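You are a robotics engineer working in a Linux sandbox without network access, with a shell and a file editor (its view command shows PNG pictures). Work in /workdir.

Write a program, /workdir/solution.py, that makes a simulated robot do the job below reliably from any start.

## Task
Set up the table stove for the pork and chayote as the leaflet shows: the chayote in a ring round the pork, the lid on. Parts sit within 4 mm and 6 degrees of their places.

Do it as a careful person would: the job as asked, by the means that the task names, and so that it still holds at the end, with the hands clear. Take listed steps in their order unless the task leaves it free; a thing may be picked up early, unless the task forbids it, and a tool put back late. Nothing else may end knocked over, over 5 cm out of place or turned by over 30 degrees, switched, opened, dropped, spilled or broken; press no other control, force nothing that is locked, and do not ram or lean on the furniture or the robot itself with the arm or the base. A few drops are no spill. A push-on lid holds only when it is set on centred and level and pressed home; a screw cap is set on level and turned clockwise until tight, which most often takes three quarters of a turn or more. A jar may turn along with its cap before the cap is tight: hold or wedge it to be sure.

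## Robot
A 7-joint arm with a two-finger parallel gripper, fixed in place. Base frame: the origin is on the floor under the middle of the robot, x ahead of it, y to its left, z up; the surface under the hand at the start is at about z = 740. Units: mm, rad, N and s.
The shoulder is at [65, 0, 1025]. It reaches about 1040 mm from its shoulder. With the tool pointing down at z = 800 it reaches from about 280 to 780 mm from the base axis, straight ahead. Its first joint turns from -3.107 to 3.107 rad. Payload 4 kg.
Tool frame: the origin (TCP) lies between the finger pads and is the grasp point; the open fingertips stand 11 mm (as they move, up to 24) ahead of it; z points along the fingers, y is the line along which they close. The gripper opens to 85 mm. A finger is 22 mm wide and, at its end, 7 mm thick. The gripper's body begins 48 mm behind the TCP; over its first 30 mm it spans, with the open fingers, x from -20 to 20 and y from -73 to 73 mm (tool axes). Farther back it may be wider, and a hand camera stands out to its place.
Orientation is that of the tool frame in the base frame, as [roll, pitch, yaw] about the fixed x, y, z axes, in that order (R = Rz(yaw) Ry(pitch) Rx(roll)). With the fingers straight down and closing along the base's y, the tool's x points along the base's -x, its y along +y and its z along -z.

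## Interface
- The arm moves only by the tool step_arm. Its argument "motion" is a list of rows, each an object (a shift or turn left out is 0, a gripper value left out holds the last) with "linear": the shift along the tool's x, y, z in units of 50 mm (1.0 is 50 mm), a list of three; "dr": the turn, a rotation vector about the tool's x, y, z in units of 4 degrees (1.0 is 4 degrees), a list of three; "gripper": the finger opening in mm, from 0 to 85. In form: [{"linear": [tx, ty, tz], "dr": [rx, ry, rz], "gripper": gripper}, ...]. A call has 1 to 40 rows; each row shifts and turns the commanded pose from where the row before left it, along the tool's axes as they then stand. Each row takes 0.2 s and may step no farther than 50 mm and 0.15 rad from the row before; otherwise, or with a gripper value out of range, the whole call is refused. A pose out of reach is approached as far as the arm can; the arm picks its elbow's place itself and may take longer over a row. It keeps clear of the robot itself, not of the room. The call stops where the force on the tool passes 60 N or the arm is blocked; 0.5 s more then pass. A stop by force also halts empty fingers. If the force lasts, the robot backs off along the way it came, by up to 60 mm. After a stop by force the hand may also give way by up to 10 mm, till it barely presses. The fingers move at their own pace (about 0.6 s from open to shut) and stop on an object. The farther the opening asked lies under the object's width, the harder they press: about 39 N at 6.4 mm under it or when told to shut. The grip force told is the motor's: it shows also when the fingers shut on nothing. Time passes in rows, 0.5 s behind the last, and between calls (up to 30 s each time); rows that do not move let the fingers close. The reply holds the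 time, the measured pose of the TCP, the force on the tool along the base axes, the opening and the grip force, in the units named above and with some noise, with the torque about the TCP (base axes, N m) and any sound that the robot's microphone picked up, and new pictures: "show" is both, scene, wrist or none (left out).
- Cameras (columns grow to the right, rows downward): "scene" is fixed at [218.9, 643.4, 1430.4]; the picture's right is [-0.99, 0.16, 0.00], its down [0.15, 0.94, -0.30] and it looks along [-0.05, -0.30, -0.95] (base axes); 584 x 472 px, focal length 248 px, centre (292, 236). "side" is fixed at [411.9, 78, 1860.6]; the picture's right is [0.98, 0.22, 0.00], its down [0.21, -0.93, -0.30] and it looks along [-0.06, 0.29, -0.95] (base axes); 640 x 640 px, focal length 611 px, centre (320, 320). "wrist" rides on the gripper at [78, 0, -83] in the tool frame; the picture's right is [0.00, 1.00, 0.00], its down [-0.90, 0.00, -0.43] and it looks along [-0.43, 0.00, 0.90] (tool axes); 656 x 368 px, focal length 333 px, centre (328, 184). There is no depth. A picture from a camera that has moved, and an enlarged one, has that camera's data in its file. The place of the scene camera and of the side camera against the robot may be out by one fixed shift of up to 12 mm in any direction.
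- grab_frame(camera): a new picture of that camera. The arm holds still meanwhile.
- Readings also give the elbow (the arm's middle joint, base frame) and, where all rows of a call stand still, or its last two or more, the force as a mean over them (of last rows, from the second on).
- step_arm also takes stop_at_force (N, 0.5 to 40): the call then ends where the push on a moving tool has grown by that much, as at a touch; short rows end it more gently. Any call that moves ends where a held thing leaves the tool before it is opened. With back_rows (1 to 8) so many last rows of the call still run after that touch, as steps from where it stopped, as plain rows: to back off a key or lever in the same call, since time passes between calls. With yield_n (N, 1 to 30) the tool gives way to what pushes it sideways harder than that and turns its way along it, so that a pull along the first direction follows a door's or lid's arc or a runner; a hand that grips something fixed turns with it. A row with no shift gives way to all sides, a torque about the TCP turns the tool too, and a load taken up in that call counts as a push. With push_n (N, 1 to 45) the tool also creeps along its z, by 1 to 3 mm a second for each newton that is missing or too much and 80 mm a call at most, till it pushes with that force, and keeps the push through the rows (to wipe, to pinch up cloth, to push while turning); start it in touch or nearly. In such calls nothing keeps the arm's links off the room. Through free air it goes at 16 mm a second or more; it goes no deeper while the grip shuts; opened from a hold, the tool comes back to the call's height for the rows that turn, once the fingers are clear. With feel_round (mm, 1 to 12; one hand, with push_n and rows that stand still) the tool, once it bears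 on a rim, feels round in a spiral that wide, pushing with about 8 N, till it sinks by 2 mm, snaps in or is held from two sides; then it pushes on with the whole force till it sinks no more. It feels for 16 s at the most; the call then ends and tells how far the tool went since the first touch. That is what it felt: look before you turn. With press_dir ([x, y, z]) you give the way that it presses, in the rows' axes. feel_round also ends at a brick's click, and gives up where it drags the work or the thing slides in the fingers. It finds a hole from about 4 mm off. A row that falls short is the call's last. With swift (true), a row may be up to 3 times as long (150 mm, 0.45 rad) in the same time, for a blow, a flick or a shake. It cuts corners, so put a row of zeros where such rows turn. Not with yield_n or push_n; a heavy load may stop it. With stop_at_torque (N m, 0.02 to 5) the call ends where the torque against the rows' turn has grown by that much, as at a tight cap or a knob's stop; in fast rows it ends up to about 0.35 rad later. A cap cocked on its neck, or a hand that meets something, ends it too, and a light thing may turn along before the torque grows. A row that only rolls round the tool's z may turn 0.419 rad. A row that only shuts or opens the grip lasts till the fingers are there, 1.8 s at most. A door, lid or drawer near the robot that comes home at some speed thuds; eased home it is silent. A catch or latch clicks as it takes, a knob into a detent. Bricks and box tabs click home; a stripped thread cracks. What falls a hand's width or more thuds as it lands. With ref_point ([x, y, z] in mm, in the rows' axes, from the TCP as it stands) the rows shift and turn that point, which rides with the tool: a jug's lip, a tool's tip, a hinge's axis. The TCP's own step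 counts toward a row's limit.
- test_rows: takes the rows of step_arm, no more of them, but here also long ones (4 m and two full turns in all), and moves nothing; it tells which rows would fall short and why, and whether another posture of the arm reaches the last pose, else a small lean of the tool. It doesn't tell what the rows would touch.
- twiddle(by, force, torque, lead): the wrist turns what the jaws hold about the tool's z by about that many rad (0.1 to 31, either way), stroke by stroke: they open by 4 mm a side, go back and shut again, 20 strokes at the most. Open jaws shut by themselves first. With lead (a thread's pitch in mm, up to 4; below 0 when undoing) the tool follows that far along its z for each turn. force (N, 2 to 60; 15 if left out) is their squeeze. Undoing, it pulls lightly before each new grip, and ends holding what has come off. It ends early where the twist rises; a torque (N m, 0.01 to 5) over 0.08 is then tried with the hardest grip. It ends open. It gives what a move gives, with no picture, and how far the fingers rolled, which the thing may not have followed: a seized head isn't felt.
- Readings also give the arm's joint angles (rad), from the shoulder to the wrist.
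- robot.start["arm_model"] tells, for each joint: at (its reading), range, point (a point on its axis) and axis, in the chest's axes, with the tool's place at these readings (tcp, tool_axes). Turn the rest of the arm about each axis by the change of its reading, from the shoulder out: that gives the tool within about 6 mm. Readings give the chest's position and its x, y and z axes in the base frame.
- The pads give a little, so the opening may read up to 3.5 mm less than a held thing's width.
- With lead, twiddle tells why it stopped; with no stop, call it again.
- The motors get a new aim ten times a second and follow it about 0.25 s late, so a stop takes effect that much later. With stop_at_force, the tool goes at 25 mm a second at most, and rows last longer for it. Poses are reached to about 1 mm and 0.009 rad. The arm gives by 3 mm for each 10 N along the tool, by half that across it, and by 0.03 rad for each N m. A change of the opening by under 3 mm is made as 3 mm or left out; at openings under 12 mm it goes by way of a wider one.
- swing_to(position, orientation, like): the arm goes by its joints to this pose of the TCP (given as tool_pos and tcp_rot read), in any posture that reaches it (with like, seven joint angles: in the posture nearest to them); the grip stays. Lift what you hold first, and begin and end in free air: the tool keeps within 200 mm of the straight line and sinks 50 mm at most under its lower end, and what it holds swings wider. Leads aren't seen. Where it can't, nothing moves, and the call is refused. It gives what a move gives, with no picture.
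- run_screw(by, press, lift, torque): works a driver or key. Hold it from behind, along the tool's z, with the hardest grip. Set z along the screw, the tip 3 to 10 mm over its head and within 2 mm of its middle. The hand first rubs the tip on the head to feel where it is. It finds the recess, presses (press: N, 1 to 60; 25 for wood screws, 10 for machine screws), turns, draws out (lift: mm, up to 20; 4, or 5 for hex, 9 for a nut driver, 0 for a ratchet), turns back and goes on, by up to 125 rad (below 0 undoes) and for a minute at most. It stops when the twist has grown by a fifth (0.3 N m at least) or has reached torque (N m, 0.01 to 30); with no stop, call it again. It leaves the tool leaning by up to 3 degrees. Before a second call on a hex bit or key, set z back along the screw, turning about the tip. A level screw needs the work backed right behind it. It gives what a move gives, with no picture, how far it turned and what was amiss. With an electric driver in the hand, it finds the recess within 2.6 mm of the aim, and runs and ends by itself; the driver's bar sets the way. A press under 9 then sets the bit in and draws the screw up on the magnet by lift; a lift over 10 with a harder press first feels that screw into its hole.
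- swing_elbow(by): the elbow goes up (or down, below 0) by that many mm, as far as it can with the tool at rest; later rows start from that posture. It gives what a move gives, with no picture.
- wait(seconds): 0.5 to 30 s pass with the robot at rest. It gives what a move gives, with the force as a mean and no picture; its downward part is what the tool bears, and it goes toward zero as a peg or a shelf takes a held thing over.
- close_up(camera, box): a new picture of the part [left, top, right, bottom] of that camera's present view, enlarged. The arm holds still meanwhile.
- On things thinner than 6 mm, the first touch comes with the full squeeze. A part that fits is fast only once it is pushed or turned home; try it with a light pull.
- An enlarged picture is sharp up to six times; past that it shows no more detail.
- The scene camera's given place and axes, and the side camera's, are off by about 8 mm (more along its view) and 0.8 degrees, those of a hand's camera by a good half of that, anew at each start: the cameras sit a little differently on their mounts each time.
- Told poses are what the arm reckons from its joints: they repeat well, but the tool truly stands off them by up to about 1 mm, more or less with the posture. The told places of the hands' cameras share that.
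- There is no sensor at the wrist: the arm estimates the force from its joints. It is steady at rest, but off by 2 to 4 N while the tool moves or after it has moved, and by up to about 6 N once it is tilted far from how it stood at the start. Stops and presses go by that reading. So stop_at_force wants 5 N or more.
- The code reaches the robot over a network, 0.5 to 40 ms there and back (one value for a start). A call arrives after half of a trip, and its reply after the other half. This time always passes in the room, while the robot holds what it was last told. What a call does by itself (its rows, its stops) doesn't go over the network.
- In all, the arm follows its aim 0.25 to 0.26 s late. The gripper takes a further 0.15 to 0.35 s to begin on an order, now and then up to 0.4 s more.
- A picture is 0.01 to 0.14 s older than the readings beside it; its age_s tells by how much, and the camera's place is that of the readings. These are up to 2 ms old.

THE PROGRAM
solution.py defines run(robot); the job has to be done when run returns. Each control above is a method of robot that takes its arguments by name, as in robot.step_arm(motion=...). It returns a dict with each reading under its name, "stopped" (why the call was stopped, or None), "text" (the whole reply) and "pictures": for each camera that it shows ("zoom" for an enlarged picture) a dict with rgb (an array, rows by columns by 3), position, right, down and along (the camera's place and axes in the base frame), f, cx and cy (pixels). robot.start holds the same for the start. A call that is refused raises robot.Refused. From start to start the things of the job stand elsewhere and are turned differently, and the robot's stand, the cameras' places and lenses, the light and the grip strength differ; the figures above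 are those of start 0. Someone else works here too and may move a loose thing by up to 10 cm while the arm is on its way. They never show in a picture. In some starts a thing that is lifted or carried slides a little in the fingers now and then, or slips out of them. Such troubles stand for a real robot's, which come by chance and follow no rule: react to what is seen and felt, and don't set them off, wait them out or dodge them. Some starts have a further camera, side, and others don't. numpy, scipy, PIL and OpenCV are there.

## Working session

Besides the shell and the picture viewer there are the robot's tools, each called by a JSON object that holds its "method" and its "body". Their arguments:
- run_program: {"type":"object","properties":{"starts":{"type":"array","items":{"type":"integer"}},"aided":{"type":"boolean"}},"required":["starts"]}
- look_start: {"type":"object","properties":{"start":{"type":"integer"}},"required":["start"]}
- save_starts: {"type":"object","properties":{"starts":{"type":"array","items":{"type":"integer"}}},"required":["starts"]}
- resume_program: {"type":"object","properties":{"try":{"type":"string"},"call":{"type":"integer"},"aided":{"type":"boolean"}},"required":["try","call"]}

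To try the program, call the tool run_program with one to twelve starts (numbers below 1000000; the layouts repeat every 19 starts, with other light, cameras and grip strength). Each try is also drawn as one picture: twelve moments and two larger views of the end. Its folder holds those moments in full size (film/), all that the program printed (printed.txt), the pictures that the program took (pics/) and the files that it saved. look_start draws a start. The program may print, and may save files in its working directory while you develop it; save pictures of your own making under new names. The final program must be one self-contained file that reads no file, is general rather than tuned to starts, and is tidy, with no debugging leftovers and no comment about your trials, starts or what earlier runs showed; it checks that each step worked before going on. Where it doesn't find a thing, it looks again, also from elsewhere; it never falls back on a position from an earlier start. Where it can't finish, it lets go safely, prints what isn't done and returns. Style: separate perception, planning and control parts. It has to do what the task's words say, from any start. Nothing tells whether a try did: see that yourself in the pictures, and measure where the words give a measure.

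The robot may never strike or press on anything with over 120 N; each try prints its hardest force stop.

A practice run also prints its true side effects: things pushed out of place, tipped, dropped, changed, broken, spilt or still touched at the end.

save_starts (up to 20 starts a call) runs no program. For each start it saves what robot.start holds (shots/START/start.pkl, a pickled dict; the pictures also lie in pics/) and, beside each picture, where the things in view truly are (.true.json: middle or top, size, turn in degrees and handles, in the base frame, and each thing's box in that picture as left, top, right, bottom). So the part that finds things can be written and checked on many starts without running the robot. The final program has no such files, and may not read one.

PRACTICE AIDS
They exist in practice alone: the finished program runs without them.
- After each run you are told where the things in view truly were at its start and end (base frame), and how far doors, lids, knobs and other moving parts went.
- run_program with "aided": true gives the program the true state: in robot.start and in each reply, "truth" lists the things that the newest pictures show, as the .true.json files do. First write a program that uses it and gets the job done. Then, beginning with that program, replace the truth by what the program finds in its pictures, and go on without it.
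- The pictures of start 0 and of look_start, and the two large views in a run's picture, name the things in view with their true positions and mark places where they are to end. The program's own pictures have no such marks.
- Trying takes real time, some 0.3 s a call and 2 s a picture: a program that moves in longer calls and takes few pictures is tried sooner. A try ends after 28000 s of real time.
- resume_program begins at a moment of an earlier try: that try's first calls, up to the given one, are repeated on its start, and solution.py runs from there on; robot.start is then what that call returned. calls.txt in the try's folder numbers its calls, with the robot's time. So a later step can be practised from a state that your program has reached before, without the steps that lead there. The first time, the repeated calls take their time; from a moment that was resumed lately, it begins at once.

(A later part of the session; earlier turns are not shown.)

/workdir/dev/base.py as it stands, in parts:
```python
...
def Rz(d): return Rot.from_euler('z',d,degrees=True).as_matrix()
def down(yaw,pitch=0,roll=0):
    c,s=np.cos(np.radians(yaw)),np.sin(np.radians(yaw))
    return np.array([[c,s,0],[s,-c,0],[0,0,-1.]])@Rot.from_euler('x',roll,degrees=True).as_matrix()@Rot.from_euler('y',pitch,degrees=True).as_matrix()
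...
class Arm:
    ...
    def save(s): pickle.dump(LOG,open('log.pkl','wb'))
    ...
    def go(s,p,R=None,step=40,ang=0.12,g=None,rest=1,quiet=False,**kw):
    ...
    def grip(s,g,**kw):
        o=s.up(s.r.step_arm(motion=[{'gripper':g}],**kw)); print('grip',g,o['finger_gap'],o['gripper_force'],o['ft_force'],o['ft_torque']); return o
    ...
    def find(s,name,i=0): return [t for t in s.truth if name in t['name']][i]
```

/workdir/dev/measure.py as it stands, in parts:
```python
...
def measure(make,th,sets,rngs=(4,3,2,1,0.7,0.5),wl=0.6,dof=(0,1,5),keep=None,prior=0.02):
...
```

View /tmp/a.png

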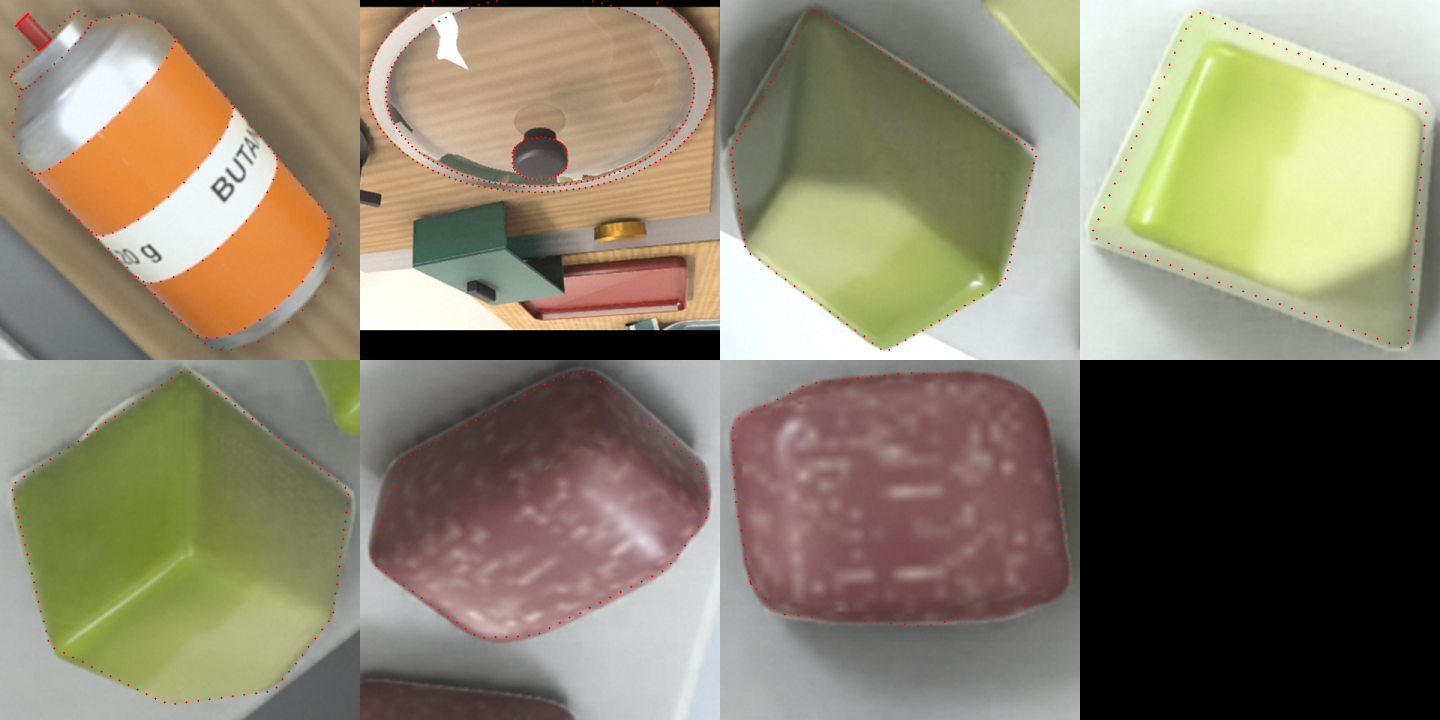

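View /tmp/b.png

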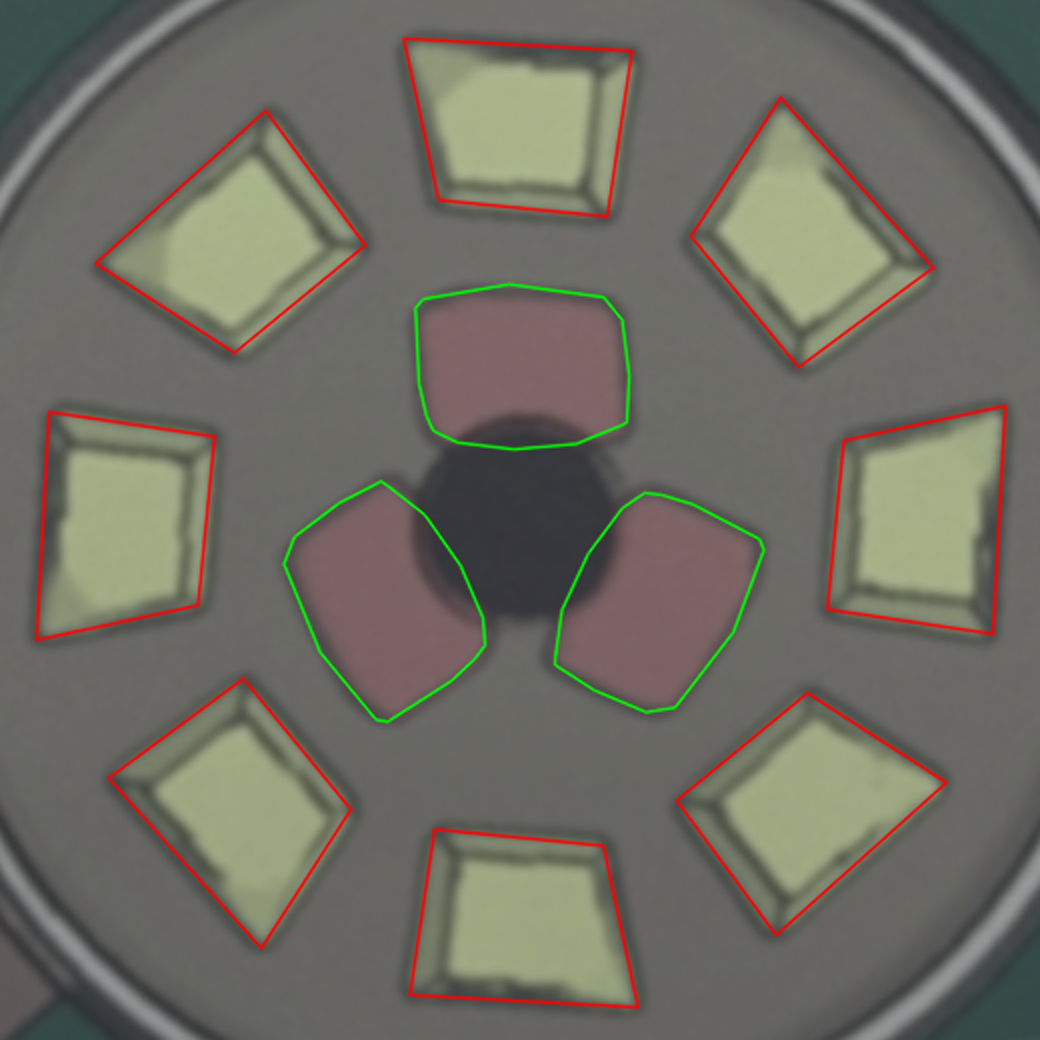

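```bash
cd /workdir
cat dev/base.py > solution.py; cat >> solution.py <<'E'
def tip(g): return np.sqrt(57**2-(g/2-5.2)**2)-32.3
def run(robot):
    a=Arm(robot)
    def show(n,i=0):
        if n=='lid': return
        t=a.find(n,i); c=np.array(t['centre']); print('   TRUTH',n,c,t['yaw'],'tilt',t['tilt'],t['foot_top_z'],'in stove',(S.T@(c-O)).round(1),round(t['yaw']-sy,1),'in tool',(a.R.T@(c-a.p)).round(1))
    def xfer(n,i,c,yaw,g,gyaw,w,op,cl,dc,dyaw,rel,roll=0,pitch=0,zt=1000):
        a.tag=n
        R=down(yaw+gyaw,pitch,roll); p=c+Rz(yaw)@g-R[:,2]*tip(w)
        a.go([*p[:2],zt],R,g=op,quiet=True); a.go(p+[0,0,50],R,quiet=True); a.go(p+[0,0,12],R,stop_at_force=8,quiet=True); a.go(p,R,stop_at_force=8,show='wrist')
        for q in cl: a.grip(q)
        a.go(a.p+[0,0,30],R,step=6,rest=3,show='wrist'); show(n,i)
        a.go([*p[:2],zt],R,step=20,quiet=True)
        R=down(sy+dyaw+gyaw,pitch,roll); p=O+S@dc+Rz(sy+dyaw)@g-R[:,2]*tip(w)
        a.go([*p[:2],zt],R,step=25,ang=.08,quiet=True); a.go(p+[0,0,45],R,step=15,rest=3,show='wrist'); show(n,i)
        a.go(p+[0,0,14],R,stop_at_force=8,quiet=True); a.go(p-[0,0,12],R,step=2,stop_at_force=6,show='wrist'); show(n,i)
        a.grip(rel,show='wrist'); show(n,i)
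        a.go(a.p+[0,0,40],step=8,quiet=True); a.go([*p[:2],zt],show='both',quiet=True); show(n,i)
    try:
        sy=-89.4; S=Rz(sy); O=np.array([551.4,229.4,740])
        xfer('gas',0,np.array([352,467.6,783]),-90.4,[0,12,-4],90,66,85,[64,0],[96,-1,44],0,72)
        xfer('cover',0,np.array([418.3,-305.85,750]),101.1,[19,0,52.5],90,14,40,[0],[93.5,0,32],0,30)
        xfer('support',0,np.array([361.3,-65.1,750]),-90,[37,37,18],45,6,30,[0],[-50,0,70],0,22)
        xfer('burner',0,np.array([609.35,-289,750]),-90,[0,0,3],180,55,75,[0],[-50,0,80],0,63)
        xfer('deep pan',0,np.array([537.7,614.6,750]),-90.4,[0,-147,36],90,26,50,[0],[-50,0,112],-50,45,zt=1020)
        for i,th,roll,cl in ((0,270,0,[28,25,22]),(1,0,7,[24]),(2,90,12,[0])):
            t=a.find('chayote',i)
            xfer('chayote',i,np.array(t['centre']),t['yaw'],[-1,0,-4],-4 if th!=90 else 176,27,37,cl,[-50+67.5*np.cos(np.radians(th)),67.5*np.sin(np.radians(th)),116+14],th+90,32,roll=-roll if th==90 else roll,zt=1020)
        for i,th,cl in ((0,90,[38,35,32]),(1,210,[33])):
            t=a.find('pork',i)
            xfer('pork',i,np.array(t['centre']),t['yaw'],[0,0,-5],-90 if i==0 else 90,36,46,cl,[-50+27*np.cos(np.radians(th)),27*np.sin(np.radians(th)),116+8.5],th+90,41,zt=1020)
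        xfer('lid',0,np.array([562.2,-88.1,750]),-90,[0,0,35],180,35,55,[0],[-50,0,165],0,50,zt=1060)
    finally: a.save()
    print(' \n'*1500)
E
```

```text
(no output)
```

{"method": "run_program", "body": {"starts": [1], "aided": true}}

```text
start 1: the program ran to its end; ended at 361 s after 160 calls; force stops 0; side effects: stove chayote broken; stove chayote broken; picture: runs/008_start1/film.png
truly, at the start (base frame, mm): table stove middle [544.0, 230.0, 784.0], turned -89.0 degrees; gas cartridge middle [352.0, 468.0, 783.0], turned -90.0 degrees; cartridge cover middle [418.0, -306.0, 782.0], turned 101.0 degrees; stove pan support middle [361.0, -65.0, 771.0], turned -90.0 degrees; brass burner head middle [609.0, -289.0, 758.0], turned -19.0 degrees; small deep pan middle [470.0, 616.0, 781.0], turned -90.0 degrees; raw chayote piece middle [376.0, 328.0, 764.0], turned 0.0 degrees; raw chayote piece middle [312.0, 328.0, 764.0], turned 8.0 degrees; raw chayote piece middle [376.0, 279.0, 764.0], turned -8.0 degrees; raw chayote piece middle [312.0, 279.0, 764.0], turned 0.0 degrees; raw chayote piece middle [376.0, 230.0, 764.0], turned 8.0 degrees; raw chayote piece middle [312.0, 230.0, 764.0], turned -8.0 degrees; raw chayote piece middle [376.0, 181.0, 764.0], turned 0.0 degrees; raw chayote piece middle [312.0, 181.0, 764.0], turned 8.0 degrees; pork collar piece middle [307.0, 78.0, 759.0], turned 46.0 degrees; pork collar piece middle [312.0, 132.0, 759.0], turned 0.0 degrees
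truly, at the end (base frame, mm): table stove middle [544.0, 229.0, 784.0], turned -89.0 degrees; gas cartridge middle [551.0, 134.0, 785.0], turned -89.0 degrees; cartridge cover middle [553.0, 136.0, 806.0], turned -89.0 degrees; stove pan support middle [552.0, 279.0, 831.0], turned -167.0 degrees; brass burner head middle [532.0, -270.0, 758.0], turned -14.0 degrees; small deep pan middle [507.0, 329.0, 883.0], turned -139.0 degrees; raw chayote piece middle [376.0, 328.0, 764.0], turned 0.0 degrees; raw chayote piece middle [311.0, 331.0, 764.0], turned 4.0 degrees; raw chayote piece middle [622.0, 281.0, 871.0], turned 90.0 degrees; raw chayote piece middle [312.0, 279.0, 764.0], turned 0.0 degrees; raw chayote piece middle [376.0, 230.0, 764.0], turned 8.0 degrees; raw chayote piece middle [312.0, 230.0, 764.0], turned -8.0 degrees; raw chayote piece middle [376.0, 181.0, 764.0], turned 0.0 degrees; raw chayote piece middle [312.0, 181.0, 764.0], turned 8.0 degrees; pork collar piece middle [578.0, 280.0, 866.0], turned 89.0 degrees; pork collar piece middle [538.0, 303.0, 866.0], turned -156.0 degrees
```

```bash
cd /workdir; grep -v '^ *$' runs/008_start1/printed.txt | sed 's/ q \[.*//; s/go \[[^]]*\]//' | cut -c1-170
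```

```text
gas  err [ 0.2 -0.2 -0.4] [-0.21 -0.11  0.17] F [0.1, 0.0, 0.5] [-0.01, -0.02, 0.19] gap 85.2 0.0
grip 64 66.0 16.5 [-0.4, -0.3, 0.5] [0.03, -0.03, 0.18]
grip 0 66.0 42.2 [-0.9, -0.1, 1.4] [0.0, -0.01, 0.18]
gas  err [ 0.2  0.2 -0.1] [-0.09 -0.11  0.17] F [0.3, -0.5, -3.5] [0.26, 0.13, 0.04] gap 66.0 42.1
   TRUTH gas [352. 468. 813.] -90.0 tilt 2 [779.0, 847.0] in stove [-240.7 -196.9   73. ] -0.6 in tool [-12.2  -0.1  13.3]
gas  err [ 0.7 -0.2  0.5] [-0.09 -0.   -0.08] F [-0.2, -0.1, -1.4] [0.06, -0.05, 0.14] gap 66.0 42.0
   TRUTH gas [552. 133. 830.] -90.0 tilt 2 [796.0, 864.0] in stove [96.4 -0.4 90. ] -0.6 in tool [-12.1   0.2  13. ]
STOP stopped in row 10: the force on the tool changed by as much as was asked; the commanded pose now lies on the row's line, as far along as the tool got
gas  err [-0.1  0.7 13. ] [-0.02 -0.11  0.37] F [0.1, 0.0, -0.1] [-0.12, 0.01, 0.17] gap 66.0 42.1
   TRUTH gas [551. 134. 785.] -89.0 tilt 2 [751.0, 819.0] in stove [95.4 -1.4 45. ] 0.4 in tool [-12.3  -0.   13.5]
grip 72 72.0 0.2 [0.6, 0.0, -0.1] [-0.13, 0.07, 0.16]
   TRUTH gas [551. 134. 785.] -89.0 tilt 3 [750.0, 820.0] in stove [95.4 -1.4 45. ] 0.4 in tool [-12.4   0.1  13.5]
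   TRUTH gas [551. 134. 785.] -89.0 tilt 3 [750.0, 820.0] in stove [95.4 -1.4 45. ] 0.4 in tool [-13.2  -1.  215.1]
cover  err [ 0.8  0.7 -0.4] [-0.22  0.07 -0.12] F [-0.4, 0.2, 0.2] [0.08, -0.09, 0.03] gap 40.0 0.0
grip 0 14.0 43.3 [-0.8, -0.3, 1.0] [0.2, -0.19, 0.08]
cover  err [-0.2 -0.4  0.4] [-0.11  0.09 -0.12] F [0.0, -0.3, -4.3] [-0.03, -0.04, -0.06] gap 14.0 43.7
   TRUTH cover [ 418. -306.  813.] 101.0 tilt 0 [780.0, 845.0] in stove [ 534. -139.   73.] 190.4 in tool [  0.9 -19.1  44.2]
cover  err [-0.9 -0.7  0. ] [0.03 0.17 0.03] F [0.6, 0.3, -1.5] [0.0, -0.03, 0.09] gap 14.0 43.6
   TRUTH cover [553. 135. 849.] -89.0 tilt 0 [817.0, 882.0] in stove [ 94.4   0.6 109. ] 0.4 in tool [  1.6 -18.8  45.2]
STOP stopped in row 9: the force on the tool changed by as much as was asked; the commanded pose now lies on the row's line, as far along as the tool got
cover  err [-0.5  0.2 13.6] [ 0.02  0.   -0.08] F [0.2, -0.3, 0.4] [0.12, -0.07, 0.12] gap 14.0 43.5
   TRUTH cover [553. 136. 806.] -89.0 tilt 0 [774.0, 838.0] in stove [93.4  0.6 66. ] 0.4 in tool [  1.1 -18.9  44.8]
grip 30 30.0 0.0 [0.3, -0.8, 0.6] [0.2, 0.08, 0.13]
   TRUTH cover [553. 136. 806.] -89.0 tilt 0 [774.0, 838.0] in stove [93.4  0.6 66. ] 0.4 in tool [  1.1 -18.9  44.9]
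   TRUTH cover [553. 136. 806.] -89.0 tilt 0 [774.0, 838.0] in stove [93.4  0.6 66. ] 0.4 in tool [  0.9 -18.5 193.6]
support  err [ 0.3 -0.1  0.5] [-0.15  0.15 -0.09] F [0.3, -0.3, 0.2] [0.21, -0.1, 0.07] gap 30.0 0.1
grip 0 6.0 42.6 [0.0, -0.3, 0.8] [0.03, -0.1, -0.03]
support  err [ 0.6 -0.2  0.3] [-0.1  -0.15 -0.21] F [-0.5, -0.5, -3.6] [0.01, -0.27, 0.08] gap 6.0 42.9
   TRUTH support [362. -65. 801.] -90.0 tilt 0 [779.0, 823.0] in stove [ 292.4 -192.5   61. ] -0.6 in tool [-52.5   0.3  22.4]
support  err [-0.4 -0.4  0.2] [ 0.02 -0.02  0.11] F [-0.3, -0.5, -1.0] [0.04, -0.29, 0.09] gap 6.0 42.4
   TRUTH support [550. 279. 876.] -89.0 tilt 0 [854.0, 897.0] in stove [-49.6  -0.9 136. ] 0.4 in tool [-52.7   0.3  21.9]
STOP stopped in row 10: the force on the tool changed by as much as was asked; the commanded pose now lies on the row's line, as far along as the tool got
support  err [ 0.6  0.2 12.5] [0.1  0.07 0.11] F [-1.1, -0.5, -1.0] [0.02, -0.3, -0.13] gap 6.0 42.9
   TRUTH support [551. 280. 831.] -89.0 tilt 0 [810.0, 852.0] in stove [-50.6   0.1  91. ] 0.4 in tool [-52.9  -0.   22.3]
grip 22 22.0 0.2 [-1.2, -0.4, 0.6] [0.01, -0.26, -0.14]
   TRUTH support [551. 280. 831.] -89.0 tilt 0 [810.0, 852.0] in stove [-50.6   0.1  91. ] 0.4 in tool [-52.9   0.1  22.5]
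   TRUTH support [551. 280. 831.] -89.0 tilt 0 [810.0, 852.0] in stove [-50.6   0.1  91. ] 0.4 in tool [-51.4  -0.4 169.1]
burner  err [-0.4 -0.5 -0.2] [ 0.23 -0.32  0.18] F [0.1, -1.4, 0.1] [0.24, 0.06, -0.04] gap 75.6 0.1
grip 0 0.0 35.4 [0.2, -0.9, 0.6] [0.12, -0.05, -0.05]
burner  err [ 0.3  0.2 -0.4] [-0.11  0.03 -0.22] F [-0.2, -0.8, -1.6] [0.07, -0.05, 0.03] gap 0.0 36.2
   TRUTH burner [ 532. -270.  758.] -14.0 tilt 0 [750.0, 766.0] in stove [499.2 -24.6  18. ] 75.4 in tool [ 19.3 -77.7  45.2]
burner  err [ 0.1  0.6 -0.5] [ 0.23 -0.2   0.21] F [-0.7, -0.8, 1.9] [0.25, -0.09, 0.07] gap 0.0 35.5
   TRUTH burner [ 532. -270.  758.] -14.0 tilt 0 [750.0, 766.0] in stove [499.2 -24.6  18. ] 75.4 in tool [-550.2  -27.3  127.4]
STOP stopped in row 6: the force on the tool changed by as much as was asked; the commanded pose now lies on the row's line, as far along as the tool got
burner  err [ 0.4 -0.3 20.6] [-0.12  0.32 -0.3 ] F [-1.2, -0.7, 1.3] [0.09, -0.02, 0.07] gap 0.0 35.5
   TRUTH burner [ 532. -270.  758.] -14.0 tilt 0 [750.0, 766.0] in stove [499.2 -24.6  18. ] 75.4 in tool [-548.8  -21.6   95. ]
grip 63 63.2 0.1 [0.2, 0.3, 0.8] [0.0, 0.07, 0.08]
   TRUTH burner [ 532. -270.  758.] -14.0 tilt 0 [750.0, 766.0] in stove [499.2 -24.6  18. ] 75.4 in tool [-549.4  -23.8   95.1]
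   TRUTH burner [ 532. -270.  758.] -14.0 tilt 0 [750.0, 766.0] in stove [499.2 -24.6  18. ] 75.4 in tool [-548.5  -23.6  243. ]
deep pan  err [-0.4 -0.  -0.3] [-0.03  0.    0.23] F [0.3, 0.0, 0.1] [-0.08, 0.1, 0.07] gap 50.0 0.0
grip 0 27.6 43.9 [-1.0, -1.4, 2.1] [0.23, 0.08, -0.12]
deep pan  err [ 0.7  0.7 -0.9] [-0.21 -0.11  0.17] F [0.2, 0.5, -6.0] [-0.04, 0.72, 0.16] gap 27.6 43.8
   TRUTH deep pan [470. 616. 805.] -90.0 tilt 3 [763.0, 847.0] in stove [-387.4  -77.3   65. ] -0.6 in tool [78.8 -0.3 34.4]
deep pan  err [-0.4 -0.9  1.8] [-1.23 -1.03  0.01] F [-0.7, 0.2, 0.9] [-0.11, -0.33, 0.23] gap 28.0 44.1
   TRUTH deep pan [505. 333. 914.] -139.0 tilt 12 [847.0, 982.0] in stove [-104.1  -45.3  174. ] -49.6 in tool [74.7 -1.  47.1]
STOP stopped in row 11: the force on the tool changed by as much as was asked; the commanded pose now lies on the row's line, as far along as the tool got
deep pan  err [-0.7  1.4 11.6] [-0.22  0.08 -0.22] F [0.3, -0.7, -5.2] [0.63, 0.2, 0.03] gap 27.6 43.7
   TRUTH deep pan [507. 331. 883.] -140.0 tilt 0 [851.0, 915.0] in stove [-102.1  -43.3  143. ] -50.6 in tool [80.7 -0.3 29. ]
grip 45 45.2 0.0 [-0.5, 0.1, -0.8] [0.0, -0.18, 0.1]
   TRUTH deep pan [507. 332. 883.] -139.0 tilt 0 [852.0, 914.0] in stove [-103.1  -43.3  143. ] -49.6 in tool [80.5 -1.  28. ]
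   TRUTH deep pan [507. 332. 883.] -139.0 tilt 0 [852.0, 914.0] in stove [-103.1  -43.3  143. ] -49.6 in tool [ 77.8  -2.1 137.6]
STOP stopped in row 1: the force on the tool changed by as much as was asked; the commanded pose now lies on the row's line, as far along as the tool got
STOP stopped in row 1: the force on the tool changed by as much as was asked; the commanded pose now lies on the row's line, as far along as the tool got
chayote  err [-0.1  1.  42.4] [ 0.16 -0.59 -0.18] F [0.8, 0.6, 0.5] [0.06, 0.01, -0.02] gap 37.2 0.0
grip 28 28.0 0.1 [0.3, 0.6, -1.0] [0.07, -0.05, 0.17]
grip 25 25.2 0.1 [0.4, 0.7, -1.2] [0.04, -0.03, 0.16]
grip 22 22.0 0.1 [0.3, 0.7, -1.3] [0.06, -0.04, 0.18]
chayote  err [ 0.4  0.7 -0.2] [ 0.04  0.23 -0.13] F [-0.2, 0.3, -1.3] [-0.03, -0.07, 0.06] gap 22.0 0.1
   TRUTH chayote [376. 328. 764.] 0.0 tilt 0 [750.0, 778.0] in stove [-100.4 -174.4   24. ] 89.4 in tool [ 1.4  0.4 92.9]
chayote  err [-0.2  0.3  0.5] [-0.12 -0.08  0.07] F [-0.1, -0.6, 0.5] [0.16, 0.02, 0.03] gap 22.0 0.0
   TRUTH chayote [376. 328. 764.] 0.0 tilt 0 [750.0, 778.0] in stove [-100.4 -174.4   24. ] 89.4 in tool [-42.  110.1 171.3]
STOP stopped in row 14: the force on the tool changed by as much as was asked; the commanded pose now lies on the row's line, as far along as the tool got
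chayote  err [1.3 0.2 3.7] [-0.21  0.33  0.01] F [2.0, 1.1, 2.9] [-0.04, 0.19, -0.06] gap 22.0 0.2
   TRUTH chayote [376. 328. 764.] 0.0 tilt 0 [750.0, 778.0] in stove [-100.4 -174.4   24. ] 89.4 in tool [-42.1 110.7 118.3]
grip 32 32.0 0.0 [1.3, -0.2, 0.8] [0.02, -0.04, 0.04]
   TRUTH chayote [376. 328. 764.] 0.0 tilt 0 [750.0, 778.0] in stove [-100.4 -174.4   24. ] 89.4 in tool [-42.2 110.3 117.8]
   TRUTH chayote [376. 328. 764.] 0.0 tilt 0 [750.0, 778.0] in stove [-100.4 -174.4   24. ] 89.4 in tool [-42.9 109.6 256.4]
chayote  err [-0.   0.7  0.1] [ 0.04 -0.17  0.01] F [-0.7, 0.2, 1.0] [0.04, -0.09, 0.1] gap 37.2 0.1
grip 24 24.8 14.6 [0.2, 0.2, 1.0] [0.14, 0.0, 0.02]
STOP stopped in row 4: the held thing left the tool; the commanded pose is now the measured one
chayote  err [-0.2  0.  -8.3] [ 0.2  -0.1   0.01] F [0.7, -0.1, -1.2] [0.16, 0.0, 0.23] gap 27.2 1.2
   TRUTH chayote [311. 331. 764.] 4.0 tilt 0 [750.0, 778.0] in stove [-104.1 -239.3   24. ] 93.4 in tool [ 0.2 -0.1 42.1]
chayote  err [ 0.2 -0.8  0.6] [-0.22 -0.27  0.08] F [0.9, 0.6, 0.6] [-0.05, -0.05, 0.03] gap 24.0 0.1
   TRUTH chayote [311. 331. 764.] 4.0 tilt 0 [750.0, 778.0] in stove [-104.1 -239.3   24. ] 93.4 in tool [-247.2  -87.8  181.9]
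STOP stopped in row 5: the force on the tool changed by as much as was asked; the commanded pose now lies on the row's line, as far along as the tool got
chayote  err [ 0.1  0.8 22.9] [ 0.02 -0.    0.08] F [0.4, -1.0, 1.2] [0.21, 0.12, 0.06] gap 24.0 0.0
   TRUTH chayote [311. 331. 764.] 4.0 tilt 0 [750.0, 778.0] in stove [-104.1 -239.3   24. ] 93.4 in tool [-246.1  -89.6  148.9]
grip 32 32.0 0.0 [0.9, 1.8, 1.8] [0.04, 0.26, 0.09]
   TRUTH chayote [311. 331. 764.] 4.0 tilt 0 [750.0, 778.0] in stove [-104.1 -239.3   24. ] 93.4 in tool [-246.2  -88.8  149.9]
   TRUTH chayote [311. 331. 764.] 4.0 tilt 0 [750.0, 778.0] in stove [-104.1 -239.3   24. ] 93.4 in tool [-245.7  -75.6  267.8]
chayote  err [-0.4 -0.   0. ] [ 0.01 -0.    0.28] F [0.9, -1.3, 0.9] [0.22, 0.25, 0.06] gap 37.2 0.1
grip 0 18.8 43.2 [-0.1, -0.9, 2.7] [0.18, 0.14, 0.0]
chayote  err [ 0.5  0.2 -0.8] [ 0.01 -0.    0.28] F [0.5, -0.2, -2.4] [-0.02, 0.01, 0.1] gap 16.4 43.6
   TRUTH chayote [377. 280. 793.] -7.0 tilt 3 [778.0, 808.0] in stove [ -52.4 -173.9   53. ] 82.4 in tool [-1.6  1.7 21.3]
chayote  err [-0.6 -0.9  0. ] [ 0.11  0.   -0.11] F [0.9, 0.8, 0.4] [-0.01, 0.12, 0.16] gap 16.0 43.8
   TRUTH chayote [618. 280. 914.] 91.0 tilt 3 [899.0, 929.0] in stove [-49.9  67.1 174. ] 180.4 in tool [-1.8  0.5 21.2]
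STOP stopped in row 4: the force on the tool changed by as much as was asked; the commanded pose now lies on the row's line, as far along as the tool got
chayote  err [ 0.8  0.4 27.2] [-0.04 -0.73 -0.11] F [-2.0, 1.0, 2.0] [-0.33, -0.16, 0.16] gap 15.6 43.9
   TRUTH chayote [619. 282. 884.] 91.0 tilt 3 [869.0, 899.0] in stove [-51.9  68.1 144. ] 180.4 in tool [-2.5  1.2 21.4]
grip 32 32.0 0.2 [-2.0, 1.8, 2.1] [-0.29, -0.09, 0.05]
   TRUTH chayote [622. 281. 871.] 90.0 tilt 2 [857.0, 886.0] in stove [-50.9  71.1 131. ] 179.4 in tool [-1.2 -5.3 34.4]
   TRUTH chayote [622. 281. 871.] 90.0 tilt 2 [857.0, 886.0] in stove [-50.9  71.1 131. ] 179.4 in tool [ -2.5 -22.2 112.3]
pork  err [ 0.  -0.2 -0. ] [-0.02  0.02  0.17] F [-0.2, 0.5, 0.9] [-0.04, -0.04, 0.11] gap 46.0 0.1
grip 38 38.0 0.1 [-0.1, 0.5, 0.8] [-0.04, -0.02, 0.11]
grip 35 35.6 7.8 [-0.2, 0.4, 1.3] [-0.04, -0.02, 0.11]
grip 32 34.8 13.2 [-0.1, 0.7, 1.1] [-0.06, -0.02, 0.12]
pork  err [0.3 0.5 0. ] [-0.01 -0.15 -0.29] F [0.1, 0.1, -1.6] [0.1, 0.14, -0.04] gap 34.8 13.0
   TRUTH pork [307.  79. 788.] 44.0 tilt 0 [780.0, 797.0] in stove [ 147.8 -246.    48. ] 133.4 in tool [-0.7 -0.3 19.6]
pork  err [ 0.3 -1.   0.3] [-0.09 -0.17 -0.08] F [-0.5, -0.1, 0.6] [0.11, -0.26, 0.03] gap 34.8 13.7
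   TRUTH pork [578. 279. 909.] 89.0 tilt 0 [900.0, 917.0] in stove [-49.3  27.1 169. ] 178.4 in tool [-0.3 -0.3 19. ]
STOP stopped in row 10: the force on the tool changed by as much as was asked; the commanded pose now lies on the row's line, as far along as the tool got
pork  err [-0.2 -0.1 13.7] [-0.2  -0.12  0.2 ] F [0.3, 0.0, 0.6] [0.04, 0.04, 0.16] gap 34.8 13.0
   TRUTH pork [577. 280. 866.] 89.0 tilt 0 [857.0, 874.0] in stove [-50.3  26.1 126. ] 178.4 in tool [-0.7 -0.5 18.4]
grip 41 40.8 0.0 [0.5, -0.1, 0.3] [0.05, 0.05, 0.15]
   TRUTH pork [578. 280. 866.] 89.0 tilt 0 [857.0, 874.0] in stove [-50.3  27.1 126. ] 178.4 in tool [ 0.2 -0.5 18.4]
   TRUTH pork [578. 280. 866.] 89.0 tilt 0 [857.0, 874.0] in stove [-50.3  27.1 126. ] 178.4 in tool [ -0.8  -1.6 153.9]
pork  err [-0.1  0.4 -0.1] [-0.11 -0.02 -0.33] F [0.4, -0.3, 1.2] [0.14, -0.06, 0.1] gap 45.6 0.1
grip 33 35.6 9.0 [0.4, 0.9, 1.3] [-0.06, -0.07, 0.07]
pork  err [0.1 0.3 0.2] [-0.11 -0.09  0.18] F [0.2, 0.3, -1.3] [-0.06, -0.2, 0.07] gap 35.6 9.0
   TRUTH pork [312. 132. 789.] 0.0 tilt 0 [780.0, 797.0] in stove [  94.9 -240.4   49. ] 89.4 in tool [-0.3 -0.3 18.6]
pork  err [-0.5 -0.8 -0.7] [-0.2   0.12 -0.19] F [-0.1, 0.0, 0.6] [-0.08, 0.0, 0.06] gap 34.4 5.6
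   TRUTH pork [537. 302. 908.] -155.0 tilt 1 [899.0, 917.0] in stove [-72.7 -13.6 168. ] -65.6 in tool [-0.  -0.5 19. ]
STOP stopped in row 10: the force on the tool changed by as much as was asked; the commanded pose now lies on the row's line, as far along as the tool got
pork  err [-0.   1.2 13.5] [-0.17  0.07 -0.07] F [-0.1, 0.3, 0.0] [0.08, -0.15, 0.19] gap 34.4 5.3
   TRUTH pork [537. 304. 866.] -155.0 tilt 0 [857.0, 874.0] in stove [-74.7 -13.6 126. ] -65.6 in tool [-0.3 -0.1 18.2]
grip 41 40.8 0.0 [-0.2, 0.8, 0.7] [-0.02, -0.12, 0.16]
   TRUTH pork [538. 303. 866.] -156.0 tilt 0 [857.0, 874.0] in stove [-73.7 -12.6 126. ] -66.6 in tool [ 0.3 -0.3 18.3]
   TRUTH pork [538. 303. 866.] -156.0 tilt 0 [857.0, 874.0] in stove [-73.7 -12.6 126. ] -66.6 in tool [-1.000e-01 -1.100e+00  1.547e+02]
lid  err [-0.4 -0.3  0.5] [-0.17  0.32  0.18] F [0.3, -0.8, 1.1] [0.04, -0.03, 0.08] gap 54.8 0.0
grip 0 36.0 43.7 [0.0, 0.3, 0.9] [0.03, 0.1, 0.2]
lid  err [ 0.2  0.2 -0.1] [-0.17  0.15 -0.1 ] F [-0.1, -0.7, -5.8] [0.04, -0.14, 0.05] gap 36.0 43.4
lid  err [ 0.5 -0.5  1.1] [ 0.   -0.09  0.16] F [0.5, -1.1, -2.3] [0.29, 0.01, 0.11] gap 36.0 43.7
STOP stopped in row 8: the force on the tool changed by as much as was asked; the commanded pose now lies on the row's line, as far along as the tool got
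lid  err [ 0.1 -0.5 15.6] [-0.23  0.2  -0.3 ] F [-0.3, -0.4, -2.9] [0.0, -0.12, 0.03] gap 36.0 43.7
grip 50 49.6 0.1 [0.1, 0.3, 0.8] [-0.09, -0.03, -0.09]
```

```bash
cd /workdir; ls -la dev runs shots/0 shots/0/pics; cat dev/base.py
```

```text
dev:
total 9956
drwxr-xr-x 2 agent agent    4096 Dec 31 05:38 .
drwxr-xr-x 7 agent agent    4096 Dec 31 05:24 ..
-rw-r--r-- 1 agent agent 1159189 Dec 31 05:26 above.png
-rw-r--r-- 1 agent agent    3840 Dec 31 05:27 base.py
-rw-r--r-- 1 agent agent    3305 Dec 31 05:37 core.py
-rw-r--r-- 1 agent agent    1402 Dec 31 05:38 food.npz
-rw-r--r-- 1 agent agent 6149119 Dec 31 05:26 leaf.png
-rw-r--r-- 1 agent agent 2826157 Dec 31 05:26 leafr.png
-rw-r--r-- 1 agent agent    4160 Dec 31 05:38 lib.py
-rw-r--r-- 1 agent agent    3292 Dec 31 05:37 m1.py
-rw-r--r-- 1 agent agent    3488 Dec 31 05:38 m2.py
-rw-r--r-- 1 agent agent    3131 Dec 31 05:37 measure.py
-rw-r--r-- 1 agent agent     812 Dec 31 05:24 mont.py
-rw-r--r-- 1 agent agent     392 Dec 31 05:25 stitch.py

runs:
total 36
drwxr-xr-x 9 agent agent 4096 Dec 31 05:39 .
drwxr-xr-x 7 agent agent 4096 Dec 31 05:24 ..
drwxr-xr-x 4 agent agent 4096 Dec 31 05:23 002_start0
drwxr-xr-x 4 agent agent 4096 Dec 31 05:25 003_start1
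drwxr-xr-x 4 agent agent 4096 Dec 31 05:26 004_start1
drwxr-xr-x 3 agent agent 4096 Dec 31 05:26 005_start16
drwxr-xr-x 4 agent agent 4096 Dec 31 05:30 006_start1
drwxr-xr-x 4 agent agent 4096 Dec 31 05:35 007_start3
drwxr-xr-x 4 agent agent 4096 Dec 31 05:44 008_start1

shots/0:
total 2732
drwxr-xr-x  3 agent agent    4096 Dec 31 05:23 .
drwxr-xr-x 21 agent agent    4096 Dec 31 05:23 ..
drwxr-xr-x  2 agent agent    4096 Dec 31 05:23 pics
-rw-r--r--  1 agent agent 2783007 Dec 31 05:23 start.pkl

shots/0/pics:
total 1484
drwxr-xr-x 2 agent agent   4096 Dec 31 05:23 .
drwxr-xr-x 3 agent agent   4096 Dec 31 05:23 ..
-rw-r--r-- 1 agent agent    196 Jan  1  1970 000_scene.json
-rw-r--r-- 1 agent agent 493670 Jan  1  1970 000_scene.png
-rw-r--r-- 1 agent agent   2824 Jan  1  1970 000_scene.true.json
-rw-r--r-- 1 agent agent    192 Jan  1  1970 000_side.json
-rw-r--r-- 1 agent agent 614687 Jan  1  1970 000_side.png
-rw-r--r-- 1 agent agent   2823 Jan  1  1970 000_side.true.json
-rw-r--r-- 1 agent agent    190 Jan  1  1970 000_wrist.json
-rw-r--r-- 1 agent agent 368905 Jan  1  1970 000_wrist.png
-rw-r--r-- 1 agent agent   2764 Jan  1  1970 000_wrist.true.json
import numpy as np, cv2, pickle
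from scipy.spatial.transform import Rotation as Rot
SH=np.array([60.,0,1025])
def wrap(a): return (a+np.pi)%(2*np.pi)-np.pi
def Rz(d): return Rot.from_euler('z',d,degrees=True).as_matrix()
def down(yaw,pitch=0,roll=0):
    c,s=np.cos(np.radians(yaw)),np.sin(np.radians(yaw))
    return np.array([[c,s,0],[s,-c,0],[0,0,-1.]])@Rot.from_euler('x',roll,degrees=True).as_matrix()@Rot.from_euler('y',pitch,degrees=True).as_matrix()
def split(R):
    z=R[:,2]; ax=np.cross([0,0,-1.],z); n=np.linalg.norm(ax)
    sw=ax/n*np.arctan2(n,-z[2]) if n>1e-9 else np.zeros(3)
    F=Rot.from_rotvec(-sw).as_matrix()@R
    return sw,np.arctan2(F[1,0],F[0,0])
def azim(p): return np.arctan2(p[1]-SH[1],p[0]-SH[0])
def reach(p,R): return np.linalg.norm(p-310*R[:,2]-SH)
def relyaw(p,R): return wrap(split(R)[1]-azim(p-310*R[:,2]))
LOG=[]
class Arm:
    def __init__(s,robot):
        s.r=robot; s.tag='start'; s.up(robot.start)
    def up(s,o):
        if 'tool_pos' in o:
            s.o=o; s.p=np.array(o['tool_pos'],float); s.R=Rot.from_euler('xyz',o['tcp_rot']).as_matrix()
        if o.get('truth'): s.truth=o['truth']
        e={k:v for k,v in o.items() if k!='pictures'}; e['tag']=s.tag; e['p']=s.p; e['R']=s.R
        e['pictures']={k:dict(v,rgb=cv2.imencode('.png',v['rgb'])[1]) for k,v in (o.get('pictures') or {}).items()}
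        LOG.append(e)
        return o
    def save(s): pickle.dump(LOG,open('log.pkl','wb'))
    def path(s,p,R,step,ang):
        sw0,y0=split(s.R); sw1,y1=split(R)
        r0=relyaw(s.p,s.R); q7=s.o['joint angles'][6]
        if abs(r0-q7)>np.pi: r0+=2*np.pi*np.sign(q7)
        dy=relyaw(p,R)-r0+wrap(azim(p-310*R[:,2])-azim(s.p-310*s.R[:,2]))
        n=int(max(1,np.ceil(np.linalg.norm(p-s.p)/step),np.ceil(np.hypot(dy,np.linalg.norm(sw1-sw0))/ang)))
        return [(s.p+(p-s.p)*t,Rot.from_rotvec(sw0+(sw1-sw0)*t).as_matrix()@down(np.degrees(y0+dy*t))) for t in np.arange(1,n+1)/n]
    def go(s,p,R=None,step=40,ang=0.12,g=None,rest=1,quiet=False,**kw):
        R=s.R if R is None else R; p=np.array(p,float)
        rows=[]; p0,R0=s.p,s.R
        for p1,R1 in s.path(p,R,step,ang):
            rows.append({'linear':list(R0.T@(p1-p0)/50),'dr':list(np.degrees(Rot.from_matrix(R0.T@R1).as_rotvec())/4)}); p0,R0=p1,R1
        if g is not None: rows[0]['gripper']=g
        rows+=[{'linear':[0,0,0]}]*rest
        while rows:
            k2=dict(kw)
            if len(rows)>40: k2.pop('show',None)
            o=s.up(s.r.step_arm(motion=rows[:40],**k2)); rows=rows[40:]
            if o['stopped']: print('STOP',o['stopped']); break
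        if not quiet: print(s.tag,'go',p.round(1),'err',(s.p-p).round(1),np.degrees(Rot.from_matrix(s.R@R.T).as_rotvec()).round(2),'F',o['ft_force'],o['ft_torque'],'gap',o['finger_gap'],o['gripper_force'],'q',o['joint angles'],'t',o['t'])
        return o
    def grip(s,g,**kw):
        o=s.up(s.r.step_arm(motion=[{'gripper':g}],**kw)); print('grip',g,o['finger_gap'],o['gripper_force'],o['ft_force'],o['ft_torque']); return o
    def zoom(s,pic,T,rad):
        d=np.array(T)-pic['position']; z=d@pic['along']
        u=pic['cx']+pic['f']*(d@pic['right'])/z; v=pic['cy']+pic['f']*(d@pic['down'])/z; h=min(184,max(31,rad*pic['f']/z)); w=h*656/368
        u=np.clip(u,w,656-w); v=np.clip(v,h,368-h)
        return s.up(s.r.close_up(camera='wrist',box=[int(u-w),int(v-h),int(u+w),int(v+h)]))
    def view(s,T,d,yaw,pitch=0,rad=None):
        R=down(yaw,pitch); a=R@np.array([-0.43,0,0.903])-0.1*R@np.array([-0.903,0,-0.43])
        p=np.array(T)-d*a-R@[78,0,-83]
        if reach(p,R)>725 or abs(relyaw(p,R))>2.9 or reach(p,R)<270: print('skip',s.tag,yaw,pitch); return
        o=s.go(p,R,show='wrist',rest=2)
        if rad: s.zoom(o['pictures']['wrist'],T,rad)
        return o
    def find(s,name,i=0): return [t for t in s.truth if name in t['name']][i]
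```

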